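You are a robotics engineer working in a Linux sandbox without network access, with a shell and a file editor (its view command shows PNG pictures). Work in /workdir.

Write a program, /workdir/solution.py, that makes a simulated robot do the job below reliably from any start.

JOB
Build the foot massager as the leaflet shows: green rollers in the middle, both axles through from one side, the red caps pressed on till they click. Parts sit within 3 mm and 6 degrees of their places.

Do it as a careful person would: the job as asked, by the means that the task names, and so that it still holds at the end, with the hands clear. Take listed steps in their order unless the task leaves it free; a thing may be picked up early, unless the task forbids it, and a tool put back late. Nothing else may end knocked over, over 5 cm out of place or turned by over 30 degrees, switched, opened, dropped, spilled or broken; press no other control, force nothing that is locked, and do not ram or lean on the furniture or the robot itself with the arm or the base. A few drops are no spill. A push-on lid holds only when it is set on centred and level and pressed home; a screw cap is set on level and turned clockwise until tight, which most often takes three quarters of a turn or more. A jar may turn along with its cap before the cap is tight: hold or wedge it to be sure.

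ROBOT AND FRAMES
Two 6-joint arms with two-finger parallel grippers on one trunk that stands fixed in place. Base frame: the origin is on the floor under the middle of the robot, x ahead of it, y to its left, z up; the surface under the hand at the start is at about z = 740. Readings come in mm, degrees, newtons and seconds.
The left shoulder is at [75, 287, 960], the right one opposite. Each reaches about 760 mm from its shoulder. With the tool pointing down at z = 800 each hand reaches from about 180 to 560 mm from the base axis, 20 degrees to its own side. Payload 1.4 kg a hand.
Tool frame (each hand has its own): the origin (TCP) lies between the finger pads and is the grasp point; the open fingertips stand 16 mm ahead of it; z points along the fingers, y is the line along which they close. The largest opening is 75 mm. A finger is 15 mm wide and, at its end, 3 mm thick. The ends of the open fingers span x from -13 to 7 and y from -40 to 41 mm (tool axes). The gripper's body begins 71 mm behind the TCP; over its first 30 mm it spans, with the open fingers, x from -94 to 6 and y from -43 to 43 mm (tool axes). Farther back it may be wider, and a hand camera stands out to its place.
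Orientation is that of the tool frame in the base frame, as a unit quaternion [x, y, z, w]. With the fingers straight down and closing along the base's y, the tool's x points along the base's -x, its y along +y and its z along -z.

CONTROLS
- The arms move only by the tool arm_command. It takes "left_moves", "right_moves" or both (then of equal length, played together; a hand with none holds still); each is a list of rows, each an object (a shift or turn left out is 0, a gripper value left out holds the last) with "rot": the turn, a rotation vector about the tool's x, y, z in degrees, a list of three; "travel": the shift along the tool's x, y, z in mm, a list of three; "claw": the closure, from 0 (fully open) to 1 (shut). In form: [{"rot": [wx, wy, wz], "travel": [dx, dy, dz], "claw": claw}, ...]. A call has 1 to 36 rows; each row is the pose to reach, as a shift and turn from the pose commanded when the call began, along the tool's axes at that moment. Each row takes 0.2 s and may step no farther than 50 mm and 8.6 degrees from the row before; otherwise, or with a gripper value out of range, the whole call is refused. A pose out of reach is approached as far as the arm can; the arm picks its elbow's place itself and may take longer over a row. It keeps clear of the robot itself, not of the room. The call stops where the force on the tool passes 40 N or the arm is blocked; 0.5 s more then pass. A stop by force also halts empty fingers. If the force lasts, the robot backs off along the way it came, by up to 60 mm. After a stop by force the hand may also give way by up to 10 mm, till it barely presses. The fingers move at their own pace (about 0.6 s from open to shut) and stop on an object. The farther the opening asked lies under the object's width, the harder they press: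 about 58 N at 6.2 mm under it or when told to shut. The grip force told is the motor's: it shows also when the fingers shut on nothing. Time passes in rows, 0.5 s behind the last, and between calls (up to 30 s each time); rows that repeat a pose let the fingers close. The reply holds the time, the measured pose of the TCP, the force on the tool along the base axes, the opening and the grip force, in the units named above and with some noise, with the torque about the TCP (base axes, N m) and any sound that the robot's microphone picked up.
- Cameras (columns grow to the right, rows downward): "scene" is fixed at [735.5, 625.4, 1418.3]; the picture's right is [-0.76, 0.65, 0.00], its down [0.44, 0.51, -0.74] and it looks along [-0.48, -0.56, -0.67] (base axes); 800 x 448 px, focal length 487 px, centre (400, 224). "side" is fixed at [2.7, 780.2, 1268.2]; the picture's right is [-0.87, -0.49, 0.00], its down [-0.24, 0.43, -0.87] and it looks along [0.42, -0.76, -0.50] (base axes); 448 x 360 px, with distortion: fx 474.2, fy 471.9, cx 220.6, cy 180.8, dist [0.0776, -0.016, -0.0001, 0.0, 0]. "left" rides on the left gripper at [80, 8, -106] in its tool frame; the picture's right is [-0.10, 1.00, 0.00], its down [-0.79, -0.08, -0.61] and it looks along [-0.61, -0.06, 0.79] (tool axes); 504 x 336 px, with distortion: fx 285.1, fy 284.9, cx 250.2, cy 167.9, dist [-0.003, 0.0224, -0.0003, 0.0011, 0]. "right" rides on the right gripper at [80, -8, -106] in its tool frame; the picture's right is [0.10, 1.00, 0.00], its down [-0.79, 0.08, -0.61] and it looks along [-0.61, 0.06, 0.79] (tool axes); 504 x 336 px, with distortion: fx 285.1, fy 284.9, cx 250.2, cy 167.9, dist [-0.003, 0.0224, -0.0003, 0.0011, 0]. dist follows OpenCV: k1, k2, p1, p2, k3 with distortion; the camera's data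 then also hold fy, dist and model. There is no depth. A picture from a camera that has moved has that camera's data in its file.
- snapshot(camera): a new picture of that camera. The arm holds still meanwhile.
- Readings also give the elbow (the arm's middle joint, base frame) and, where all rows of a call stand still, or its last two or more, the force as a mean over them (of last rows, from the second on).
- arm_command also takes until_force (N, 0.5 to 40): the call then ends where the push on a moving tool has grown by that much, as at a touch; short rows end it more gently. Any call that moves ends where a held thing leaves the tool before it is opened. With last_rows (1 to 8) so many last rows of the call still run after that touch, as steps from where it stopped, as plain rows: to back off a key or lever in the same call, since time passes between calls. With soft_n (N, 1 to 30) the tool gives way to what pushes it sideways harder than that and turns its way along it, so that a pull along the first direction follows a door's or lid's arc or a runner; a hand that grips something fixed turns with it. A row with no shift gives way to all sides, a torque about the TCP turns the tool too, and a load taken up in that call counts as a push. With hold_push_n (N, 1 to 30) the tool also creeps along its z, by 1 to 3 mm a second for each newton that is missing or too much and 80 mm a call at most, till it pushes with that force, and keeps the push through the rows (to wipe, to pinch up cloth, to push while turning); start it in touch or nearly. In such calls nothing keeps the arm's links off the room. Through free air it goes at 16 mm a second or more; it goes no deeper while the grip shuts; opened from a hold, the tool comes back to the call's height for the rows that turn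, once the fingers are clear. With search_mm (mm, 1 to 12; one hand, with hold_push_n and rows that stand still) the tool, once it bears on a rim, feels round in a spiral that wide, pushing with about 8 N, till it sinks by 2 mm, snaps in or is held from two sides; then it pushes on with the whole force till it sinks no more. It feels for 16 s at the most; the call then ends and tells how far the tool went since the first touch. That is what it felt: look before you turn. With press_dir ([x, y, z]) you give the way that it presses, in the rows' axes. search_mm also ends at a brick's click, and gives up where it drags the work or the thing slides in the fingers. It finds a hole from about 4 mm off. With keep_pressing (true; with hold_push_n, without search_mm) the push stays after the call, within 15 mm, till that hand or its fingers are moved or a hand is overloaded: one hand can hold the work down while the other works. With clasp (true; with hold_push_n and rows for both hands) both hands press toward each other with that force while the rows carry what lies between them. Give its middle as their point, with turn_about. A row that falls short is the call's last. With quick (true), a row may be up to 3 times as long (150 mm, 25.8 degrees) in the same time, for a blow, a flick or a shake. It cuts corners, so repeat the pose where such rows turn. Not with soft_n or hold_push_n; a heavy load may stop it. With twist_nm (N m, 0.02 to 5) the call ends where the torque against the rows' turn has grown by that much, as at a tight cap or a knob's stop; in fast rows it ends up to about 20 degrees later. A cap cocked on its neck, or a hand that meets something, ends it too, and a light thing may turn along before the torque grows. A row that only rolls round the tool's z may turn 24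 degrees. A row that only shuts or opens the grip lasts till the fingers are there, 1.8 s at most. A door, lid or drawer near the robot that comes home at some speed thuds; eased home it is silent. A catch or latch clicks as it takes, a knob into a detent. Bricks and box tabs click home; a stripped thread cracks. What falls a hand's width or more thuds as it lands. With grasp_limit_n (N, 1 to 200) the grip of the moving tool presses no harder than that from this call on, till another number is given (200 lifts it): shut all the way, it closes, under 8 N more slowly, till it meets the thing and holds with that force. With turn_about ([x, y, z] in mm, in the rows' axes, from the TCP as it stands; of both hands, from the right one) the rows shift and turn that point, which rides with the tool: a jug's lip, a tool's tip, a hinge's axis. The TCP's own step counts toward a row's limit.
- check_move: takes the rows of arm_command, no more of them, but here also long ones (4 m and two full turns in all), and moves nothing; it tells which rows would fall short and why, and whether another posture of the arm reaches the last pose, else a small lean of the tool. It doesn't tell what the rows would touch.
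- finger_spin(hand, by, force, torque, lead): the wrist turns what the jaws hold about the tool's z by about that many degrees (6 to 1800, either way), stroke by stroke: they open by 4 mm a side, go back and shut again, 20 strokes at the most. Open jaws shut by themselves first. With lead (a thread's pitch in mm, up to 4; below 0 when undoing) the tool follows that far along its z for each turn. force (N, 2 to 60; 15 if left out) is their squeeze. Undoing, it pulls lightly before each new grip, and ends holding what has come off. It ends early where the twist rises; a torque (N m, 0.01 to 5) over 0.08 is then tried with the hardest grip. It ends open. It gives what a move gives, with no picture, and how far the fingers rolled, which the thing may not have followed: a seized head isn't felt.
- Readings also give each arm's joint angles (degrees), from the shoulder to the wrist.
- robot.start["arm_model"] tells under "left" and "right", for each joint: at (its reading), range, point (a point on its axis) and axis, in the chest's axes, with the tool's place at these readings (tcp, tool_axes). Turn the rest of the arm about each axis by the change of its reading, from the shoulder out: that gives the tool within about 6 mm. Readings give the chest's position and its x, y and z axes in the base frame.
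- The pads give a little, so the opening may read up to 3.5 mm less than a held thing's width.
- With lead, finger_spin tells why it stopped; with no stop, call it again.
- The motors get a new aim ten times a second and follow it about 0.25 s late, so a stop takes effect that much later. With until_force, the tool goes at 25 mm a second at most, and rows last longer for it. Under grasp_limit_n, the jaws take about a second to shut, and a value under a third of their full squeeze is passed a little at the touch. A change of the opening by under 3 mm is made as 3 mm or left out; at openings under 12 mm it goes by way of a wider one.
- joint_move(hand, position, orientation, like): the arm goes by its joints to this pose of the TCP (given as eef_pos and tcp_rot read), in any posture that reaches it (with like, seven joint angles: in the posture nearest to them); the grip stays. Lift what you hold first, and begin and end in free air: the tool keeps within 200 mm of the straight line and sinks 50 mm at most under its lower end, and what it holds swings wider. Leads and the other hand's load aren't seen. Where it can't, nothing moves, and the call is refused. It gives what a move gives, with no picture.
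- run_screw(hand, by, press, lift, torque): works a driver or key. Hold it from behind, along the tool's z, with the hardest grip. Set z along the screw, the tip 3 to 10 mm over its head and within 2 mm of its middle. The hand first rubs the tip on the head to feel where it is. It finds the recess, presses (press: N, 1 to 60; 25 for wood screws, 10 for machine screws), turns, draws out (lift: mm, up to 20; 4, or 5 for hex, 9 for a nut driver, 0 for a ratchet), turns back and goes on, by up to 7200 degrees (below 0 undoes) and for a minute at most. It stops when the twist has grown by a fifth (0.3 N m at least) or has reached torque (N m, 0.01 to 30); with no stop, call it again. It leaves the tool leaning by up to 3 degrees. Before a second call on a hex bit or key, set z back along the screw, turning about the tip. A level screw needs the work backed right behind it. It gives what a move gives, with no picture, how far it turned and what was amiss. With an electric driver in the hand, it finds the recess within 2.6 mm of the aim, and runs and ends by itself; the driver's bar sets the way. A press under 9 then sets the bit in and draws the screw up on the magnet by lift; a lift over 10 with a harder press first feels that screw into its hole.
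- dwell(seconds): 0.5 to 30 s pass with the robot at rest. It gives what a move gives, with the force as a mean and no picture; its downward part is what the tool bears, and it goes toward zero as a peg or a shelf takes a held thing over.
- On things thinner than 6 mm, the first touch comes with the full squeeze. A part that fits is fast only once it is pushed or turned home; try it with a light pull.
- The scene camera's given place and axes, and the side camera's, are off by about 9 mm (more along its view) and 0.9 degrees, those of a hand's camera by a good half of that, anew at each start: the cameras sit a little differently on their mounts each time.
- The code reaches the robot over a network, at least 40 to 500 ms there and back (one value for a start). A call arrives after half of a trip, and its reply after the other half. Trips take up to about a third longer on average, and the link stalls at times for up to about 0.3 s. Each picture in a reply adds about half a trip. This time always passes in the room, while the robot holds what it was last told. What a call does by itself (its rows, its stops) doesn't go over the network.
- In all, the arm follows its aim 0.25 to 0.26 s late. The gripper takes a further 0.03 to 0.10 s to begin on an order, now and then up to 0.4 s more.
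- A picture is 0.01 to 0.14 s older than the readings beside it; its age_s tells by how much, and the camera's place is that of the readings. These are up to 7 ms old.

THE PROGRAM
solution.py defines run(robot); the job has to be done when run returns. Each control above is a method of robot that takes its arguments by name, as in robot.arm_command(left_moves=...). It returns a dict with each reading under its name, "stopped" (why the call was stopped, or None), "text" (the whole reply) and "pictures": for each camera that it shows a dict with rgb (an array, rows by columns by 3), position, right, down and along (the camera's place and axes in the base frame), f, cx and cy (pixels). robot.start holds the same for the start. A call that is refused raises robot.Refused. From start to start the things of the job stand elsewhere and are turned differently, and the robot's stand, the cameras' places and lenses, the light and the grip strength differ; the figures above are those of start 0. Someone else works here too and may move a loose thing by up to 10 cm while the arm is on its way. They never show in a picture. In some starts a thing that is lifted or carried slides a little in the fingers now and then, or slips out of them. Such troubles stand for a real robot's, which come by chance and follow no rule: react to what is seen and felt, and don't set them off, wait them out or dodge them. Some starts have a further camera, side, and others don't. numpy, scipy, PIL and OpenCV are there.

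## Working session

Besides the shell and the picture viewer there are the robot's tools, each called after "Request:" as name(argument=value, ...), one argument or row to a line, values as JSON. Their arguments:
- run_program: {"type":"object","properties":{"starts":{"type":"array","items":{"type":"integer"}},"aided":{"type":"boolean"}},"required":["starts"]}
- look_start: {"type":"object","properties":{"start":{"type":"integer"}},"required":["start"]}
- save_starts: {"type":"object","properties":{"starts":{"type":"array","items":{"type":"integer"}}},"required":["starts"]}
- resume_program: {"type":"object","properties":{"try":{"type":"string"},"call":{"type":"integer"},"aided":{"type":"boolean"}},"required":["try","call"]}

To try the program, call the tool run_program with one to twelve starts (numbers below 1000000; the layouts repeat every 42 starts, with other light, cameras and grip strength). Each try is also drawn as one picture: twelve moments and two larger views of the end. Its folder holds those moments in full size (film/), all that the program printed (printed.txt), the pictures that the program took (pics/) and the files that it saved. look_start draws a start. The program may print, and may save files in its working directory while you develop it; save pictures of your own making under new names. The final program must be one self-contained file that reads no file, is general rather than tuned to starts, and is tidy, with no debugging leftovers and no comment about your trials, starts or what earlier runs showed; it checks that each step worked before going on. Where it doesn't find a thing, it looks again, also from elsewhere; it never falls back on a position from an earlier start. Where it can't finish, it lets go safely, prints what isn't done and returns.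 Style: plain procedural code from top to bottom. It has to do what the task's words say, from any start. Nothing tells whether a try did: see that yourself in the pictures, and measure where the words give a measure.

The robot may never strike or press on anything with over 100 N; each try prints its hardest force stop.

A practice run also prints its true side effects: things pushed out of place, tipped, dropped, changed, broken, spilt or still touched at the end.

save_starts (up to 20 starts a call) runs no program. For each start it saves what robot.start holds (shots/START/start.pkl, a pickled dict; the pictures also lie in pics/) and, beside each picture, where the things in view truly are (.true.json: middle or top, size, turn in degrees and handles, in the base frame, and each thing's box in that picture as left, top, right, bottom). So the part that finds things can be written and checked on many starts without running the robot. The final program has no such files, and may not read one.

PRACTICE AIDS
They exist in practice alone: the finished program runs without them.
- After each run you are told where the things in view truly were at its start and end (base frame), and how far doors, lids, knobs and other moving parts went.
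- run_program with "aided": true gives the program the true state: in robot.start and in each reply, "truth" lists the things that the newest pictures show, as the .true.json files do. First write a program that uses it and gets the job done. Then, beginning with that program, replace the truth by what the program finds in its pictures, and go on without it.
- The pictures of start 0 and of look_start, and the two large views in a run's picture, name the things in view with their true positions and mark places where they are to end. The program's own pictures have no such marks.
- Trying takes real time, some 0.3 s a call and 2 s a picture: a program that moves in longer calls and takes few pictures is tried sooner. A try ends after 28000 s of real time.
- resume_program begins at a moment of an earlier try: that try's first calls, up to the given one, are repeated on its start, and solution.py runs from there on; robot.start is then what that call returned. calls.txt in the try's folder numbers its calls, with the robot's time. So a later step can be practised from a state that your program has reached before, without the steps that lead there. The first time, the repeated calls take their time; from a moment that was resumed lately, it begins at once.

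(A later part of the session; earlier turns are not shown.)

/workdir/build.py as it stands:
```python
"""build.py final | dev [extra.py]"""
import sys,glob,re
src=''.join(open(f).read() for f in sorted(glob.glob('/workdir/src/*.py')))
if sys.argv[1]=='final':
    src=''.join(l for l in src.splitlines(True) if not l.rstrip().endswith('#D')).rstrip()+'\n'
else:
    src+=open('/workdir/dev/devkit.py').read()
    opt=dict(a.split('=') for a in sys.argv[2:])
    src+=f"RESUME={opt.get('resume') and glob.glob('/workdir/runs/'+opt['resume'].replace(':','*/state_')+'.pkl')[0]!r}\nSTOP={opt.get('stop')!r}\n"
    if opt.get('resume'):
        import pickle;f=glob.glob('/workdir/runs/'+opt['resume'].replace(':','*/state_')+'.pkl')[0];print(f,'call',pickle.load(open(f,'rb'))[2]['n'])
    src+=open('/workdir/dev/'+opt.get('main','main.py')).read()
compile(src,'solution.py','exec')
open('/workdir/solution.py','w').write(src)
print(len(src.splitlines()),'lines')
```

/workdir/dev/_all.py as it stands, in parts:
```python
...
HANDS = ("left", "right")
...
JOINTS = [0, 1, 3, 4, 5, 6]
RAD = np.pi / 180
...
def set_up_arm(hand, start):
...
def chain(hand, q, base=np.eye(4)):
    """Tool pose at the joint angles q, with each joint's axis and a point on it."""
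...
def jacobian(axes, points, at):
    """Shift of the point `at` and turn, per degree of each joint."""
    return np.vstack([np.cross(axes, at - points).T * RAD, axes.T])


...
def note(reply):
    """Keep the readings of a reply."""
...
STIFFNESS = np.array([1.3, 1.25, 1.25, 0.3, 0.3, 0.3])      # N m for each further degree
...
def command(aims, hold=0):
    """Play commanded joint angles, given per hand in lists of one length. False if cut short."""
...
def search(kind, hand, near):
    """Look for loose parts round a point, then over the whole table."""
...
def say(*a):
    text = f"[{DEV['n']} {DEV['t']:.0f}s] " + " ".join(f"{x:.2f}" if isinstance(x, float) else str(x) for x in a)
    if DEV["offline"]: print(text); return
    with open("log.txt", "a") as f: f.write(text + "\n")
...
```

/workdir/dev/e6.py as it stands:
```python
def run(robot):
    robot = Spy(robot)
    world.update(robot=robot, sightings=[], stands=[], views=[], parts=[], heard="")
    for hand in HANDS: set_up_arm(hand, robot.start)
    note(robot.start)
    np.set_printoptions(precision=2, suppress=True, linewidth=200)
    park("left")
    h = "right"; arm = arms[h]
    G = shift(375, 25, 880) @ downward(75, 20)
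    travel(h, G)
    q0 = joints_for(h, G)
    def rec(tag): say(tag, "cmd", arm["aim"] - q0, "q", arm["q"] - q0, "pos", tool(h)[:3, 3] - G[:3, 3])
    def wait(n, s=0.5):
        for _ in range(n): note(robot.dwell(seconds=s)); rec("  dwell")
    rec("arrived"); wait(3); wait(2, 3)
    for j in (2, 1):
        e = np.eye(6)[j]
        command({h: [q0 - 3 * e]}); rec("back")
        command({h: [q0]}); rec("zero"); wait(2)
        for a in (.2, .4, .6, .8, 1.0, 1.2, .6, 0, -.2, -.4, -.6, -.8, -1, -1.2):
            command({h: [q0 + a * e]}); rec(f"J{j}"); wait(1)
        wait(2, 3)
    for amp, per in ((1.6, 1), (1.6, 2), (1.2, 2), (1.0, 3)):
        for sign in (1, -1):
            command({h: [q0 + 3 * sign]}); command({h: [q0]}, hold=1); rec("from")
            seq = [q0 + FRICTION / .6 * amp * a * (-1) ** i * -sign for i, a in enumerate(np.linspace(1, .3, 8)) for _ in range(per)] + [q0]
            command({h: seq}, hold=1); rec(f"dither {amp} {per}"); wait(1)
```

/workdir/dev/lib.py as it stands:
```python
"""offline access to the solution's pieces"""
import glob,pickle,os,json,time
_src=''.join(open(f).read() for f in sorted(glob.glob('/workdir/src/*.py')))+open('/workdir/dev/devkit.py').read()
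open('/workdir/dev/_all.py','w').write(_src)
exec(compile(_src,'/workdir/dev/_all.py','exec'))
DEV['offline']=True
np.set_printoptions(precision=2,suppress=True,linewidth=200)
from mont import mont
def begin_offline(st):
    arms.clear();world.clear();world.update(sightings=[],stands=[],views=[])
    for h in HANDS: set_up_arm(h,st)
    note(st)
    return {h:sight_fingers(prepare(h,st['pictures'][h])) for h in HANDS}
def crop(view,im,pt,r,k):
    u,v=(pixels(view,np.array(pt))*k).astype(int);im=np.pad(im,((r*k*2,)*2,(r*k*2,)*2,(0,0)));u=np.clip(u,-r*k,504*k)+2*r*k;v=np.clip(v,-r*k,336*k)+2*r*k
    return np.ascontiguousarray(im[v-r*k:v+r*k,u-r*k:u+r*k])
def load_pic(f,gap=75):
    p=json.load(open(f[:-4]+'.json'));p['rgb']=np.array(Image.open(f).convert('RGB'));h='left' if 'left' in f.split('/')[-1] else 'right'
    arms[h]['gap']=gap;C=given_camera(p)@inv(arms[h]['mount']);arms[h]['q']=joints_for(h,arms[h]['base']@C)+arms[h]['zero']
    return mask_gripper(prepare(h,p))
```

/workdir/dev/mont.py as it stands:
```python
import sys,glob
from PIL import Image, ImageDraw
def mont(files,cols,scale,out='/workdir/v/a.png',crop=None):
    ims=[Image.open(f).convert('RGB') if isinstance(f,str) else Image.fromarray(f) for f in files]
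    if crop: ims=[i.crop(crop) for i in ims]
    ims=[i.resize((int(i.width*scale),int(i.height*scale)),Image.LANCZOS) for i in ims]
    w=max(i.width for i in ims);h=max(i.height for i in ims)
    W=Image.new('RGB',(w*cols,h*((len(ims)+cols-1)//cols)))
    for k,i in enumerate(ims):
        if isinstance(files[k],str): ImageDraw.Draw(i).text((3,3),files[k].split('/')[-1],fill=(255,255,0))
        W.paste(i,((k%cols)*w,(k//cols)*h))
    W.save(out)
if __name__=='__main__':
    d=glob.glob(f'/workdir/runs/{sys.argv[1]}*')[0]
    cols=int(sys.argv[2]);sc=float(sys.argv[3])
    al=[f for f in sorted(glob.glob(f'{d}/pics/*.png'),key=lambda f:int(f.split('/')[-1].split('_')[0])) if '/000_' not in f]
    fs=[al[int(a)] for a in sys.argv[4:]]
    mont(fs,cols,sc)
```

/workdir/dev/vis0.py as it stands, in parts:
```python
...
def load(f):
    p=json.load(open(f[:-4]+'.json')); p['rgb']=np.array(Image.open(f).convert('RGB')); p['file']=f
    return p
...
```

```bash
cd /workdir && cat runs/013_start0/log.txt | cut -c1-200
```

```text
[2 8s] arrived cmd [ 0.43  0.7  -0.5  -0.35 -0.38 -0.38] q [ 0.01 -0.03 -0.26  0.57 -0.12  0.06] pos [-1.09 -0.38  1.2 ]
[3 9s]   dwell cmd [ 0.43  0.7  -0.5  -0.35 -0.38 -0.38] q [ 0.02 -0.03 -0.27  0.56 -0.13  0.06] pos [-1.09 -0.28  1.2 ]
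[4 10s]   dwell cmd [ 0.43  0.7  -0.5  -0.35 -0.38 -0.38] q [ 0.02 -0.03 -0.27  0.56 -0.13  0.06] pos [-1.09 -0.28  1.2 ]
[5 11s]   dwell cmd [ 0.43  0.7  -0.5  -0.35 -0.38 -0.38] q [ 0.03  0.   -0.34  0.62 -0.13  0.07] pos [-1.09 -0.18  1.3 ]
[6 15s]   dwell cmd [ 0.43  0.7  -0.5  -0.35 -0.38 -0.38] q [ 0.04  0.01 -0.37  0.59 -0.14  0.07] pos [-0.99  0.12  1.4 ]
[7 18s]   dwell cmd [ 0.43  0.7  -0.5  -0.35 -0.38 -0.38] q [ 0.06  0.08 -0.44  0.58 -0.14  0.07] pos [-0.89  0.42  1.2 ]
[8 19s] back cmd [ 0.  0. -3.  0.  0.  0.] q [ 0.06  0.06 -2.41  0.42 -0.04  0.06] pos [ 6.86  7.72 11.3 ]
[9 20s] zero cmd [0. 0. 0. 0. 0. 0.] q [ 0.06  0.06 -0.62  0.25 -0.02  0.05] pos [1.05 1.84 2.5 ]
[10 21s]   dwell cmd [0. 0. 0. 0. 0. 0.] q [ 0.06  0.06 -0.61  0.27 -0.04  0.06] pos [0.91 1.78 2.4 ]
[11 22s]   dwell cmd [0. 0. 0. 0. 0. 0.] q [ 0.06  0.06 -0.61  0.27 -0.04  0.06] pos [0.91 1.78 2.4 ]
[12 23s] J2 cmd [0.  0.  0.2 0.  0.  0. ] q [ 0.06  0.01  0.03  0.14 -0.02  0.06] pos [-0.94 -0.16 -0.3 ]
[13 24s]   dwell cmd [0.  0.  0.2 0.  0.  0. ] q [ 0.06  0.02  0.04  0.14 -0.02  0.06] pos [-1.  -0.2 -0.4]
[14 25s] J2 cmd [0.  0.  0.4 0.  0.  0. ] q [ 0.06  0.03  0.06  0.15 -0.12  0.06] pos [-1.32 -0.1  -0.6 ]
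[15 26s]   dwell cmd [0.  0.  0.4 0.  0.  0. ] q [ 0.06  0.01  0.1   0.1  -0.12  0.06] pos [-1.32 -0.1  -0.6 ]
[16 27s] J2 cmd [0.  0.  0.6 0.  0.  0. ] q [ 0.06  0.01  0.57  0.06 -0.14  0.06] pos [-2.96 -1.67 -2.9 ]
[17 28s]   dwell cmd [0.  0.  0.6 0.  0.  0. ] q [ 0.06  0.    0.56  0.07 -0.14  0.07] pos [-2.96 -1.67 -2.8 ]
[18 29s] J2 cmd [0.  0.  0.8 0.  0.  0. ] q [ 0.06 -0.02  0.67 -0.02 -0.14  0.07] pos [-3.06 -1.77 -3.1 ]
[19 30s]   dwell cmd [0.  0.  0.8 0.  0.  0. ] q [ 0.06 -0.01  0.68 -0.01 -0.13  0.07] pos [-3.1  -1.83 -3.2 ]
[20 31s] J2 cmd [0. 0. 1. 0. 0. 0.] q [ 0.06 -0.03  0.95 -0.03 -0.12  0.06] pos [-4.02 -2.8  -4.4 ]
[21 32s]   dwell cmd [0. 0. 1. 0. 0. 0.] q [ 0.06 -0.01  0.95 -0.04 -0.12  0.06] pos [-4.02 -2.8  -4.5 ]
[22 33s] J2 cmd [0.  0.  1.2 0.  0.  0. ] q [ 0.06 -0.02  0.96 -0.03 -0.15  0.07] pos [-4.12 -2.8  -4.5 ]
[23 34s]   dwell cmd [0.  0.  1.2 0.  0.  0. ] q [ 0.06 -0.    0.96 -0.03 -0.15  0.07] pos [-4.12 -2.8  -4.6 ]
[24 35s] J2 cmd [0.  0.  0.6 0.  0.  0. ] q [ 0.06 -0.05  0.95  0.08 -0.12  0.06] pos [-4.32 -3.1  -4.3 ]
[25 36s]   dwell cmd [0.  0.  0.6 0.  0.  0. ] q [ 0.06 -0.02  0.95  0.07 -0.14  0.07] pos [-4.37 -3.06 -4.5 ]
[26 37s] J2 cmd [0. 0. 0. 0. 0. 0.] q [ 0.06 -0.    0.93  0.04 -0.13  0.06] pos [-4.18 -2.93 -4.5 ]
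[27 38s]   dwell cmd [0. 0. 0. 0. 0. 0.] q [ 0.06 -0.01  0.92  0.03 -0.13  0.06] pos [-4.13 -2.89 -4.4 ]
[28 39s] J2 cmd [ 0.   0.  -0.2  0.   0.   0. ] q [ 0.06 -0.06  0.62 -0.04 -0.14  0.07] pos [-2.77 -1.46 -2.5 ]
[29 40s]   dwell cmd [ 0.   0.  -0.2  0.   0.   0. ] q [ 0.06 -0.02  0.57 -0.01 -0.13  0.06] pos [-2.68 -1.44 -2.6 ]
[30 41s] J2 cmd [ 0.   0.  -0.4  0.   0.   0. ] q [ 0.06 -0.03  0.36 -0.02 -0.14  0.07] pos [-1.9  -0.61 -1.5 ]
[31 42s]   dwell cmd [ 0.   0.  -0.4  0.   0.   0. ] q [ 0.06 -0.03  0.34 -0.03 -0.14  0.07] pos [-1.8  -0.51 -1.4 ]
[32 43s] J2 cmd [ 0.   0.  -0.6  0.   0.   0. ] q [ 0.06 -0.03  0.19  0.01 -0.12  0.07] pos [-1.32 -0.1  -0.7 ]
[33 44s]   dwell cmd [ 0.   0.  -0.6  0.   0.   0. ] q [ 0.06 -0.04  0.19  0.01 -0.12  0.07] pos [-1.32 -0.1  -0.6 ]
[34 45s] J2 cmd [ 0.   0.  -0.8  0.   0.   0. ] q [ 0.06 -0.02 -0.38  0.04 -0.13  0.06] pos [0.6  1.87 2.  ]
[35 46s]   dwell cmd [ 0.   0.  -0.8  0.   0.   0. ] q [ 0.06 -0.04 -0.39  0.04 -0.14  0.06] pos [0.7  1.97 2.2 ]
[36 47s] J2 cmd [ 0.  0. -1.  0.  0.  0.] q [ 0.06 -0.   -0.81  0.1  -0.11  0.06] pos [2.05 3.23 4.  ]
[37 48s]   dwell cmd [ 0.  0. -1.  0.  0.  0.] q [ 0.05 -0.01 -0.82  0.09 -0.13  0.07] pos [2.08 3.29 4.1 ]
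[38 49s] J2 cmd [ 0.   0.  -1.2  0.   0.   0. ] q [ 0.05 -0.02 -0.83  0.09 -0.11  0.06] pos [2.18 3.3  4.2 ]
[39 50s]   dwell cmd [ 0.   0.  -1.2  0.   0.   0. ] q [ 0.05 -0.02 -0.84  0.07 -0.11  0.06] pos [2.28 3.4  4.3 ]
[40 54s]   dwell cmd [ 0.   0.  -1.2  0.   0.   0. ] q [ 0.05 -0.02 -0.86  0.06 -0.11  0.06] pos [2.38 3.5  4.4 ]
[41 57s]   dwell cmd [ 0.   0.  -1.2  0.   0.   0. ] q [ 0.05  0.   -0.94  0.06 -0.12  0.06] pos [2.62 3.76 4.6 ]
[42 58s] back cmd [ 0. -3.  0.  0.  0.  0.] q [ 0.05 -1.99 -0.66  0.04 -0.04  0.06] pos [ 3.53  4.36 18.4 ]
[43 59s] zero cmd [0. 0. 0. 0. 0. 0.] q [ 0.05 -0.95 -0.19 -0.05 -0.05  0.07] pos [1.27 2.12 8.2 ]
[44 60s]   dwell cmd [0. 0. 0. 0. 0. 0.] q [ 0.05 -0.82 -0.21  0.01 -0.04  0.06] pos [1.1  1.91 7.3 ]
[45 62s]   dwell cmd [0. 0. 0. 0. 0. 0.] q [ 0.05 -0.82 -0.21  0.01 -0.04  0.06] pos [1.05 1.86 7.2 ]
[46 62s] J1 cmd [0.  0.2 0.  0.  0.  0. ] q [ 0.05 -0.53 -0.19  0.04 -0.04  0.06] pos [0.65 1.47 4.9 ]
[47 64s]   dwell cmd [0.  0.2 0.  0.  0.  0. ] q [ 0.05 -0.51 -0.19  0.03 -0.04  0.06] pos [0.65 1.47 4.8 ]
[48 64s] J1 cmd [0.  0.4 0.  0.  0.  0. ] q [ 0.05 -0.31 -0.13 -0.02 -0.13  0.06] pos [0.2  1.39 3.  ]
[49 66s]   dwell cmd [0.  0.4 0.  0.  0.  0. ] q [ 0.05 -0.28 -0.16  0.03 -0.13  0.06] pos [0.15 1.34 2.9 ]
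[50 66s] J1 cmd [0.  0.6 0.  0.  0.  0. ] q [ 0.05 -0.1  -0.19  0.02 -0.02  0.06] pos [0.34 1.07 1.7 ]
[51 68s]   dwell cmd [0.  0.6 0.  0.  0.  0. ] q [ 0.05 -0.1  -0.19  0.02 -0.12  0.06] pos [0.12 1.26 1.7 ]
[52 68s] J1 cmd [0.  0.8 0.  0.  0.  0. ] q [ 0.05 -0.11  0.13 -0.15 -0.13  0.06] pos [-0.55  0.64  0.3 ]
[53 69s]   dwell cmd [0.  0.8 0.  0.  0.  0. ] q [ 0.05 -0.11  0.15 -0.14 -0.13  0.06] pos [-0.66  0.54  0.2 ]
[54 70s] J1 cmd [0. 1. 0. 0. 0. 0.] q [ 0.05  0.07  0.14 -0.14 -0.03  0.16] pos [-0.64  0.25 -1.1 ]
[55 71s]   dwell cmd [0. 1. 0. 0. 0. 0.] q [ 0.05  0.06  0.15 -0.13 -0.04  0.07] pos [-0.66  0.17 -1.1 ]
[56 72s] J1 cmd [0.  1.2 0.  0.  0.  0. ] q [ 0.05  0.3   0.17 -0.12 -0.12  0.06] pos [-1.17 -0.03 -3.  ]
[57 73s]   dwell cmd [0.  1.2 0.  0.  0.  0. ] q [ 0.05  0.31  0.17 -0.13 -0.12  0.06] pos [-1.17 -0.03 -3.1 ]
[58 74s] J1 cmd [0.  0.6 0.  0.  0.  0. ] q [ 0.05  0.28  0.15  0.06 -0.12  0.06] pos [-1.62 -0.48 -2.9 ]
[59 75s]   dwell cmd [0.  0.6 0.  0.  0.  0. ] q [ 0.05  0.3   0.15  0.06 -0.14  0.07] pos [-1.68 -0.43 -3.  ]
[60 76s] J1 cmd [0. 0. 0. 0. 0. 0.] q [ 0.05  0.26  0.15  0.08 -0.13  0.07] pos [-1.66 -0.45 -2.7 ]
[61 77s]   dwell cmd [0. 0. 0. 0. 0. 0.] q [ 0.05  0.26  0.15  0.08 -0.14  0.07] pos [-1.67 -0.44 -2.7 ]
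[62 78s] J1 cmd [ 0.  -0.2  0.   0.   0.   0. ] q [ 0.05  0.25  0.15  0.08 -0.14  0.07] pos [-1.67 -0.44 -2.6 ]
[63 79s]   dwell cmd [ 0.  -0.2  0.   0.   0.   0. ] q [ 0.05  0.23  0.14  0.09 -0.14  0.07] pos [-1.67 -0.44 -2.5 ]
[64 80s] J1 cmd [ 0.  -0.4  0.   0.   0.   0. ] q [ 0.05  0.2   0.14  0.04 -0.13  0.06] pos [-1.45 -0.26 -2.2 ]
[65 81s]   dwell cmd [ 0.  -0.4  0.   0.   0.   0. ] q [ 0.05  0.2   0.14  0.04 -0.13  0.06] pos [-1.45 -0.26 -2.2 ]
[66 82s] J1 cmd [ 0.  -0.6  0.   0.   0.   0. ] q [ 0.05  0.18  0.14  0.06 -0.13  0.06] pos [-1.5  -0.31 -2.1 ]
[67 83s]   dwell cmd [ 0.  -0.6  0.   0.   0.   0. ] q [ 0.05  0.19  0.14  0.05 -0.13  0.06] pos [-1.45 -0.26 -2.1 ]
[68 84s] J1 cmd [ 0.  -0.8  0.   0.   0.   0. ] q [ 0.05  0.16  0.03  0.26 -0.12  0.06] pos [-1.63 -0.48 -1.5 ]
[69 85s]   dwell cmd [ 0.  -0.8  0.   0.   0.   0. ] q [ 0.05  0.17  0.04  0.26 -0.13  0.06] pos [-1.7  -0.51 -1.6 ]
[70 86s] J1 cmd [ 0. -1.  0.  0.  0.  0.] q [ 0.05 -0.02 -0.    0.12 -0.14  0.06] pos [-0.98  0.25  0.1 ]
[71 87s]   dwell cmd [ 0. -1.  0.  0.  0.  0.] q [ 0.05 -0.12  0.02  0.14 -0.13  0.06] pos [-1.01  0.2   0.7 ]
[72 88s] J1 cmd [ 0.  -1.2  0.   0.   0.   0. ] q [ 0.05 -0.11  0.04  0.15 -0.12  0.06] pos [-1.09  0.07  0.6 ]
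[73 89s]   dwell cmd [ 0.  -1.2  0.   0.   0.   0. ] q [ 0.05 -0.12  0.03  0.15 -0.13  0.06] pos [-1.04  0.13  0.7 ]
[74 93s]   dwell cmd [ 0.  -1.2  0.   0.   0.   0. ] q [ 0.05 -0.13 -0.04  0.19 -0.12  0.06] pos [-0.89  0.27  1.1 ]
[75 96s]   dwell cmd [ 0.  -1.2  0.   0.   0.   0. ] q [ 0.05 -0.15 -0.09  0.15 -0.12  0.06] pos [-0.58  0.56  1.5 ]
[77 99s] from cmd [0. 0. 0. 0. 0. 0.] q [0.49 1.24 0.81 0.25 0.55 0.57] pos [ -7.1   -3.44 -13.4 ]
[78 102s] dither 1.6 1 cmd [0. 0. 0. 0. 0. 0.] q [ 0.14 -0.22  0.88 -0.4  -0.13  0.06] pos [-2.9  -0.83 -2.4 ]
[79 103s]   dwell cmd [0. 0. 0. 0. 0. 0.] q [ 0.13 -0.2   0.84 -0.35 -0.12  0.06] pos [-2.9  -0.83 -2.4 ]
[81 105s] from cmd [0. 0. 0. 0. 0. 0.] q [-0.2  -1.15 -0.65 -0.52 -0.22 -0.24] pos [ 5.82  4.21 12.4 ]
[82 108s] dither 1.6 1 cmd [0. 0. 0. 0. 0. 0.] q [ 0.15  0.04  0.44 -0.11  0.16  0.17] pos [-1.99 -0.77 -2.4 ]
[83 110s]   dwell cmd [0. 0. 0. 0. 0. 0.] q [ 0.15  0.02  0.47 -0.14  0.16  0.17] pos [-1.99 -0.77 -2.4 ]
[85 112s] from cmd [0. 0. 0. 0. 0. 0.] q [0.43 0.79 1.13 0.24 0.48 0.36] pos [ -7.39  -4.34 -11.5 ]
[86 116s] dither 1.6 2 cmd [0. 0. 0. 0. 0. 0.] q [ 0.21 -0.02  0.4   0.13  0.18  0.06] pos [-2.7  -1.03 -1.9 ]
[87 118s]   dwell cmd [0. 0. 0. 0. 0. 0.] q [ 0.21 -0.02  0.4   0.12  0.19  0.06] pos [-2.6  -1.03 -1.9 ]
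[89 120s] from cmd [0. 0. 0. 0. 0. 0.] q [-0.45 -0.95 -0.63 -0.49 -0.14 -0.34] pos [ 7.21  2.3  10.8 ]
[90 125s] dither 1.6 2 cmd [0. 0. 0. 0. 0. 0.] q [-0.11  0.45 -0.6   0.24  0.19 -0.04] pos [ 2.11  0.02 -0.6 ]
[91 126s]   dwell cmd [0. 0. 0. 0. 0. 0.] q [-0.11  0.45 -0.6   0.24  0.19 -0.04] pos [ 2.11  0.02 -0.6 ]
[93 128s] from cmd [0. 0. 0. 0. 0. 0.] q [ 0.03  1.51 -0.5   1.2   0.38  0.16] pos [-2.8  -3.93 -9.6 ]
[94 132s] dither 1.2 2 cmd [0. 0. 0. 0. 0. 0.] q [ 0.03 -0.15  0.61 -0.26  0.28  0.16] pos [-0.98 -1.72 -1.7 ]
[95 134s]   dwell cmd [0. 0. 0. 0. 0. 0.] q [ 0.03 -0.14  0.61 -0.26  0.28  0.16] pos [-0.98 -1.72 -1.8 ]
[97 136s] from cmd [0. 0. 0. 0. 0. 0.] q [-0.41 -0.99 -0.35 -0.84 -0.42 -0.24] pos [6.32 3.2  9.9 ]
[98 140s] dither 1.2 2 cmd [0. 0. 0. 0. 0. 0.] q [-0.08  0.26  0.05  0.28  0.17 -0.24] pos [-0.3  -2.08 -2.4 ]
[99 141s]   dwell cmd [0. 0. 0. 0. 0. 0.] q [-0.08  0.25  0.05  0.28  0.17 -0.24] pos [-0.3  -2.08 -2.3 ]
[101 144s] from cmd [0. 0. 0. 0. 0. 0.] q [0.39 0.95 0.74 0.37 0.45 0.57] pos [ -6.5   -3.54 -10.9 ]
[102 150s] dither 1.0 3 cmd [0. 0. 0. 0. 0. 0.] q [ 0.26  0.12  0.46 -0.19  0.26  0.27] pos [-2.41 -0.33 -3.1 ]
[103 151s]   dwell cmd [0. 0. 0. 0. 0. 0.] q [ 0.26  0.09  0.49 -0.2   0.26  0.27] pos [-2.4  -0.33 -3.  ]
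[105 153s] from cmd [0. 0. 0. 0. 0. 0.] q [-0.37 -0.66 -1.18  0.07 -0.23 -0.34] pos [ 6.52  3.   10.9 ]
[106 159s] dither 1.0 3 cmd [0. 0. 0. 0. 0. 0.] q [-0.19  0.14  0.27 -0.09  0.18  0.07] pos [ 0.5  -2.28 -2.4 ]
[107 160s]   dwell cmd [0. 0. 0. 0. 0. 0.] q [-0.18  0.15  0.27 -0.1   0.17  0.07] pos [ 0.5  -2.18 -2.4 ]
```

```bash
cd /workdir && cat > dev/t32.py <<'EOF'
import sys;sys.path.insert(0,'/workdir/dev')
from lib import *
import re
st=pickle.load(open('shots/0/start.pkl','rb'))
for h in HANDS: set_up_arm(h,st)
T=open('runs/013_start0/texts.txt').read().split('--- ')[1:]
L={}
for l in open('runs/013_start0/log.txt'):
    m=re.match(r'\[(\d+) .*cmd \[(.*?)\] q \[(.*?)\]',l)
    if m: L[int(m[1])]=(np.array(m[2].split(),float),np.array(m[3].split(),float))
for t in T:
    n=int(t.split('\n')[0])
    if n not in L or n>75: continue
    g=lambda k:np.array(eval(re.search(k+r': (\[.*?\])',t)[1]))
    q=g('right_joint angles')[JOINTS];now,ax,pt=chain('right',q);J=jacobian(ax,pt,now[:3,3])
    tau=J[:3].T@g('right_force')/RAD/1000+J[3:].T@g('right_wrist_torque')
    print(n,'cmd',L[n][0][1:4],'q',L[n][1][1:4],'lag',(L[n][0]-L[n][1])[1:4],'tau/K',(-tau/STIFFNESS)[1:4],'raw',q[1:4])
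EOF
python3 dev/t32.py
```

```text
2 cmd [ 0.7  -0.5  -0.35] q [-0.03 -0.26  0.57] lag [ 0.73 -0.24 -0.92] tau/K [-0.23 -1.04 -3.7 ] raw [34.8 81.2 46.8]
3 cmd [ 0.7  -0.5  -0.35] q [-0.03 -0.27  0.56] lag [ 0.73 -0.23 -0.91] tau/K [-0.2  -1.1  -4.04] raw [34.8 81.2 46.8]
4 cmd [ 0.7  -0.5  -0.35] q [-0.03 -0.27  0.56] lag [ 0.73 -0.23 -0.91] tau/K [-0.56 -1.38 -4.33] raw [34.8 81.2 46.8]
5 cmd [ 0.7  -0.5  -0.35] q [ 0.   -0.34  0.62] lag [ 0.7  -0.16 -0.97] tau/K [-0.51 -1.22 -3.79] raw [34.9 81.1 46.8]
6 cmd [ 0.7  -0.5  -0.35] q [ 0.01 -0.37  0.59] lag [ 0.69 -0.13 -0.94] tau/K [-0.66 -1.27 -3.73] raw [34.9 81.1 46.8]
7 cmd [ 0.7  -0.5  -0.35] q [ 0.08 -0.44  0.58] lag [ 0.62 -0.06 -0.93] tau/K [-0.62 -1.23 -3.56] raw [34.9 81.  46.8]
8 cmd [ 0. -3.  0.] q [ 0.06 -2.41  0.42] lag [-0.06 -0.59 -0.42] tau/K [-0.72 -1.52 -4.52] raw [34.9 79.1 46.7]
9 cmd [0. 0. 0.] q [ 0.06 -0.62  0.25] lag [-0.06  0.62 -0.25] tau/K [0.49 1.1  3.21] raw [34.8 80.9 46.6]
10 cmd [0. 0. 0.] q [ 0.06 -0.61  0.27] lag [-0.06  0.61 -0.27] tau/K [0.61 0.9  2.24] raw [34.8 80.9 46.6]
11 cmd [0. 0. 0.] q [ 0.06 -0.61  0.27] lag [-0.06  0.61 -0.27] tau/K [0.68 1.17 3.15] raw [34.8 80.9 46.6]
12 cmd [0.  0.2 0. ] q [0.01 0.03 0.14] lag [-0.01  0.17 -0.14] tau/K [0.21 0.7  2.3 ] raw [34.8 81.5 46.4]
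13 cmd [0.  0.2 0. ] q [0.02 0.04 0.14] lag [-0.02  0.16 -0.14] tau/K [0.38 0.69 1.88] raw [34.8 81.5 46.4]
14 cmd [0.  0.4 0. ] q [0.03 0.06 0.15] lag [-0.03  0.34 -0.15] tau/K [0.17 0.6  1.97] raw [34.8 81.5 46.4]
15 cmd [0.  0.4 0. ] q [0.01 0.1  0.1 ] lag [-0.01  0.3  -0.1 ] tau/K [-0.05  0.18  0.81] raw [34.8 81.6 46.4]
16 cmd [0.  0.6 0. ] q [0.01 0.57 0.06] lag [-0.01  0.03 -0.06] tau/K [-0.37 -0.67 -1.8 ] raw [34.8 82.  46.3]
17 cmd [0.  0.6 0. ] q [0.   0.56 0.07] lag [ 0.    0.04 -0.07] tau/K [0.12 0.36 1.23] raw [34.8 82.  46.3]
18 cmd [0.  0.8 0. ] q [-0.02  0.67 -0.02] lag [0.02 0.13 0.02] tau/K [0.17 0.64 2.14] raw [34.8 82.1 46.2]
19 cmd [0.  0.8 0. ] q [-0.01  0.68 -0.01] lag [0.01 0.12 0.01] tau/K [0.37 0.68 1.83] raw [34.8 82.1 46.2]
20 cmd [0. 1. 0.] q [-0.03  0.95 -0.03] lag [0.03 0.05 0.03] tau/K [0.44 0.7  1.76] raw [34.8 82.4 46.2]
21 cmd [0. 1. 0.] q [-0.01  0.95 -0.04] lag [0.01 0.05 0.04] tau/K [0.17 0.5  1.63] raw [34.8 82.4 46.2]
22 cmd [0.  1.2 0. ] q [-0.02  0.96 -0.03] lag [0.02 0.24 0.03] tau/K [0.22 0.78 2.63] raw [34.8 82.4 46.2]
23 cmd [0.  1.2 0. ] q [-0.    0.96 -0.03] lag [0.   0.24 0.03] tau/K [0.3  0.62 1.75] raw [34.8 82.4 46.2]
24 cmd [0.  0.6 0. ] q [-0.05  0.95  0.08] lag [ 0.05 -0.35 -0.08] tau/K [0.3  1.   3.18] raw [34.8 82.4 46.3]
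25 cmd [0.  0.6 0. ] q [-0.02  0.95  0.07] lag [ 0.02 -0.35 -0.07] tau/K [-0.41 -0.39 -0.68] raw [34.8 82.4 46.3]
26 cmd [0. 0. 0.] q [-0.    0.93  0.04] lag [ 0.   -0.93 -0.04] tau/K [-0.61 -1.02 -2.75] raw [34.8 82.4 46.3]
27 cmd [0. 0. 0.] q [-0.01  0.92  0.03] lag [ 0.01 -0.92 -0.03] tau/K [-0.17 -0.55 -1.87] raw [34.8 82.4 46.3]
28 cmd [ 0.  -0.2  0. ] q [-0.06  0.62 -0.04] lag [ 0.06 -0.82  0.04] tau/K [-0.06  0.29  1.21] raw [34.8 82.1 46.2]
29 cmd [ 0.  -0.2  0. ] q [-0.02  0.57 -0.01] lag [ 0.02 -0.77  0.01] tau/K [-0.12 -0.13 -0.26] raw [34.8 82.  46.2]
30 cmd [ 0.  -0.4  0. ] q [-0.03  0.36 -0.02] lag [ 0.03 -0.76  0.02] tau/K [-0.44 -0.83 -2.38] raw [34.8 81.8 46.2]
31 cmd [ 0.  -0.4  0. ] q [-0.03  0.34 -0.03] lag [ 0.03 -0.74  0.03] tau/K [-0.23 -0.58 -1.76] raw [34.8 81.8 46.2]
32 cmd [ 0.  -0.6  0. ] q [-0.03  0.19  0.01] lag [ 0.03 -0.79 -0.01] tau/K [-0.54 -0.74 -1.83] raw [34.8 81.6 46.2]
33 cmd [ 0.  -0.6  0. ] q [-0.04  0.19  0.01] lag [ 0.04 -0.79 -0.01] tau/K [-0.19 -0.57 -1.89] raw [34.8 81.6 46.2]
34 cmd [ 0.  -0.8  0. ] q [-0.02 -0.38  0.04] lag [ 0.02 -0.42 -0.04] tau/K [-0.45 -0.93 -2.73] raw [34.8 81.1 46.3]
35 cmd [ 0.  -0.8  0. ] q [-0.04 -0.39  0.04] lag [ 0.04 -0.41 -0.04] tau/K [-0.13 -0.65 -2.28] raw [34.8 81.1 46.3]
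36 cmd [ 0. -1.  0.] q [-0.   -0.81  0.1 ] lag [ 0.   -0.19 -0.1 ] tau/K [-0.35 -0.88 -2.68] raw [34.8 80.6 46.3]
37 cmd [ 0. -1.  0.] q [-0.01 -0.82  0.09] lag [ 0.01 -0.18 -0.09] tau/K [-0.23 -0.73 -2.38] raw [34.8 80.6 46.3]
38 cmd [ 0.  -1.2  0. ] q [-0.02 -0.83  0.09] lag [ 0.02 -0.37 -0.09] tau/K [-0.38 -0.62 -1.7 ] raw [34.8 80.6 46.3]
39 cmd [ 0.  -1.2  0. ] q [-0.02 -0.84  0.07] lag [ 0.02 -0.36 -0.07] tau/K [-0.1  -0.48 -1.72] raw [34.8 80.6 46.3]
40 cmd [ 0.  -1.2  0. ] q [-0.02 -0.86  0.06] lag [ 0.02 -0.34 -0.06] tau/K [-0.46 -0.64 -1.65] raw [34.8 80.6 46.3]
41 cmd [ 0.  -1.2  0. ] q [ 0.   -0.94  0.06] lag [ 0.   -0.26 -0.06] tau/K [-0.37 -0.74 -2.15] raw [34.8 80.5 46.3]
42 cmd [-3.  0.  0.] q [-1.99 -0.66  0.04] lag [-1.01  0.66 -0.04] tau/K [0.74 2.01 6.33] raw [32.8 80.8 46.3]
43 cmd [0. 0. 0.] q [-0.95 -0.19 -0.05] lag [0.95 0.19 0.05] tau/K [ 0.05 -0.3  -1.49] raw [33.9 81.3 46.2]
44 cmd [0. 0. 0.] q [-0.82 -0.21  0.01] lag [ 0.82  0.21 -0.01] tau/K [-0.11 -0.15 -0.41] raw [34.  81.3 46.3]
45 cmd [0. 0. 0.] q [-0.82 -0.21  0.01] lag [ 0.82  0.21 -0.01] tau/K [0.4  0.36 0.5 ] raw [34.  81.3 46.3]
46 cmd [0.2 0.  0. ] q [-0.53 -0.19  0.04] lag [ 0.73  0.19 -0.04] tau/K [ 0.19 -0.06 -0.76] raw [34.3 81.3 46.3]
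47 cmd [0.2 0.  0. ] q [-0.51 -0.19  0.03] lag [ 0.71  0.19 -0.03] tau/K [0.23 0.19 0.17] raw [34.3 81.3 46.3]
48 cmd [0.4 0.  0. ] q [-0.31 -0.13 -0.02] lag [0.71 0.13 0.02] tau/K [ 0.32  0.17 -0.19] raw [34.5 81.3 46.2]
49 cmd [0.4 0.  0. ] q [-0.28 -0.16  0.03] lag [ 0.68  0.16 -0.03] tau/K [ 0.43  0.22 -0.1 ] raw [34.5 81.3 46.3]
50 cmd [0.6 0.  0. ] q [-0.1  -0.19  0.02] lag [ 0.7   0.19 -0.02] tau/K [ 0.22  0.11 -0.1 ] raw [34.7 81.3 46.3]
51 cmd [0.6 0.  0. ] q [-0.1  -0.19  0.02] lag [ 0.7   0.19 -0.02] tau/K [ 0.32 -0.2  -1.52] raw [34.7 81.3 46.3]
52 cmd [0.8 0.  0. ] q [-0.11  0.13 -0.15] lag [ 0.91 -0.13  0.15] tau/K [0.8  0.6  0.52] raw [34.7 81.6 46.1]
53 cmd [0.8 0.  0. ] q [-0.11  0.15 -0.14] lag [ 0.91 -0.15  0.14] tau/K [0.79 0.66 0.82] raw [34.7 81.6 46.1]
54 cmd [1. 0. 0.] q [ 0.07  0.14 -0.14] lag [ 0.93 -0.14  0.14] tau/K [ 0.21 -0.2  -1.34] raw [34.9 81.6 46.1]
55 cmd [1. 0. 0.] q [ 0.06  0.15 -0.13] lag [ 0.94 -0.15  0.13] tau/K [ 0.18 -0.07 -0.68] raw [34.9 81.6 46.1]
56 cmd [1.2 0.  0. ] q [ 0.3   0.17 -0.12] lag [ 0.9  -0.17  0.12] tau/K [ 0.11 -0.03 -0.46] raw [35.1 81.6 46.1]
57 cmd [1.2 0.  0. ] q [ 0.31  0.17 -0.13] lag [ 0.89 -0.17  0.13] tau/K [ 0.3  -0.02 -0.78] raw [35.1 81.6 46.1]
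58 cmd [0.6 0.  0. ] q [0.28 0.15 0.06] lag [ 0.32 -0.15 -0.06] tau/K [0.36 0.75 2.05] raw [35.1 81.6 46.3]
59 cmd [0.6 0.  0. ] q [0.3  0.15 0.06] lag [ 0.3  -0.15 -0.06] tau/K [-0.16 -0.2  -0.4 ] raw [35.1 81.6 46.3]
60 cmd [0. 0. 0.] q [0.26 0.15 0.08] lag [-0.26 -0.15 -0.08] tau/K [-0.15 -0.22 -0.57] raw [35.1 81.6 46.3]
61 cmd [0. 0. 0.] q [0.26 0.15 0.08] lag [-0.26 -0.15 -0.08] tau/K [-0.15 -0.1  -0.09] raw [35.1 81.6 46.3]
62 cmd [-0.2  0.   0. ] q [0.25 0.15 0.08] lag [-0.45 -0.15 -0.08] tau/K [-0.23 -0.13  0.03] raw [35.1 81.6 46.3]
63 cmd [-0.2  0.   0. ] q [0.23 0.14 0.09] lag [-0.43 -0.14 -0.09] tau/K [-0.22 -0.02  0.47] raw [35.1 81.6 46.3]
64 cmd [-0.4  0.   0. ] q [0.2  0.14 0.04] lag [-0.6  -0.14 -0.04] tau/K [0.07 0.57 2.04] raw [35.  81.6 46.3]
65 cmd [-0.4  0.   0. ] q [0.2  0.14 0.04] lag [-0.6  -0.14 -0.04] tau/K [0.22 0.48 1.33] raw [35.  81.6 46.3]
66 cmd [-0.6  0.   0. ] q [0.18 0.14 0.06] lag [-0.78 -0.14 -0.06] tau/K [-0.24  0.2   1.4 ] raw [35.  81.6 46.3]
67 cmd [-0.6  0.   0. ] q [0.19 0.14 0.05] lag [-0.79 -0.14 -0.05] tau/K [-0.51 -0.09  0.78] raw [35.  81.6 46.3]
68 cmd [-0.8  0.   0. ] q [0.16 0.03 0.26] lag [-0.96 -0.03 -0.26] tau/K [-0.59 -0.57 -0.79] raw [35.  81.5 46.5]
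69 cmd [-0.8  0.   0. ] q [0.17 0.04 0.26] lag [-0.97 -0.04 -0.26] tau/K [-0.6  -0.57 -0.78] raw [35.  81.5 46.5]
70 cmd [-1.  0.  0.] q [-0.02 -0.    0.12] lag [-0.98  0.   -0.12] tau/K [-0.13  0.3   1.57] raw [34.8 81.5 46.4]
71 cmd [-1.  0.  0.] q [-0.12  0.02  0.14] lag [-0.88 -0.02 -0.14] tau/K [-0.46  0.29  2.22] raw [34.7 81.5 46.4]
72 cmd [-1.2  0.   0. ] q [-0.11  0.04  0.15] lag [-1.09 -0.04 -0.15] tau/K [-0.34 -0.25 -0.18] raw [34.7 81.5 46.4]
73 cmd [-1.2  0.   0. ] q [-0.12  0.03  0.15] lag [-1.08 -0.03 -0.15] tau/K [-0.43 -0.31 -0.28] raw [34.7 81.5 46.4]
74 cmd [-1.2  0.   0. ] q [-0.13 -0.04  0.19] lag [-1.07  0.04 -0.19] tau/K [-0.48 -0.28 -0.05] raw [34.7 81.4 46.4]
75 cmd [-1.2  0.   0. ] q [-0.15 -0.09  0.15] lag [-1.05  0.09 -0.15] tau/K [-0.43 -0.39 -0.53] raw [34.7 81.4 46.4]
```

```bash
cd /workdir && python3 - <<'EOF'
s=open('dev/e6.py').read()
s=s[:s.index('    rec("arrived")')]+'''    rec("arrived")
    command({h: [q0 - 3]}); command({h: [q0]}); rec("zero")
    for i in range(1, 31): command({h: [q0 + .05 * i]}); rec("all")
    e = np.array([0, 0, 0, 1, 0, 0.])
    command({h: [q0 - 3]}); command({h: [q0]}); rec("zero")
    for i in range(1, 16): command({h: [q0 + .1 * i * e]}); rec("J4")
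    for hold in (0, 0, 0, 0, 6, 6, 6, 6):
        command({h: [q0 + 3]}, hold=hold); command({h: [q0]}, hold=hold); rec(f"rep {hold}")
    for _ in range(4):
        command({h: [q0 + 3]}); command({h: [q0 + 3 * a for a in np.linspace(1, 0, 11)[1:]]}); rec(f"slow")
    for sign in (1, 1, 1, -1, -1, -1):
        command({h: [q0 + 3 * sign]})
        try:
            r = note(robot.joint_move(hand=h, position=G[:3, 3].tolist(), orientation=Rotation.from_matrix(G[:3, :3]).as_quat().tolist()))
            arm["aim"] = q0; arm["command"] = G; rec("joint_move")
        except robot.Refused as x: say("refused", x)
'''
open('dev/e7.py','w').write(s)
EOF
python3 build.py dev main=e7.py
```

```text
1493 lines
```

Request:
run_program(
  starts=[0],
  aided=true,
)

```text
start 0: the program ran to its end; ended at 104 s after 87 calls; force stops 0; side effects: none; picture: runs/014_start0/film.png
truly, at the start (base frame, mm): massager frame middle [426.0, 309.0, 767.0], turned 79.0 degrees; ribbed roller middle [426.0, -170.0, 772.0], turned 65.0 degrees; studded roller middle [426.0, -310.0, 772.0], turned -96.0 degrees; ribbed roller middle [351.0, -240.0, 772.0], turned -145.0 degrees; ribbed roller middle [351.0, -310.0, 772.0], turned -158.0 degrees; studded roller middle [351.0, -170.0, 772.0], turned -12.0 degrees; ribbed roller middle [426.0, -240.0, 772.0], turned -96.0 degrees; steel axle middle [254.0, 271.0, 760.0], turned 0.0 degrees; steel axle middle [308.0, 271.0, 760.0], turned 0.0 degrees; axle cap middle [291.0, -211.0, 761.0], turned 90.0 degrees; axle cap middle [291.0, -271.0, 761.0], turned 90.0 degrees; leaflet middle [659.0, 95.0, 873.0], turned -93.0 degrees
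truly, at the end (base frame, mm): massager frame middle [426.0, 309.0, 767.0], turned 79.0 degrees; ribbed roller middle [426.0, -170.0, 772.0], turned 65.0 degrees; studded roller middle [426.0, -310.0, 772.0], turned -96.0 degrees; ribbed roller middle [351.0, -240.0, 772.0], turned -145.0 degrees; ribbed roller middle [351.0, -310.0, 772.0], turned -158.0 degrees; studded roller middle [351.0, -170.0, 772.0], turned -12.0 degrees; ribbed roller middle [426.0, -240.0, 772.0], turned -96.0 degrees; steel axle middle [254.0, 271.0, 760.0], turned 0.0 degrees; steel axle middle [308.0, 271.0, 760.0], turned 0.0 degrees; axle cap middle [291.0, -211.0, 761.0], turned 90.0 degrees; axle cap middle [291.0, -271.0, 761.0], turned 90.0 degrees; leaflet middle [659.0, 95.0, 873.0], turned -93.0 degrees
```

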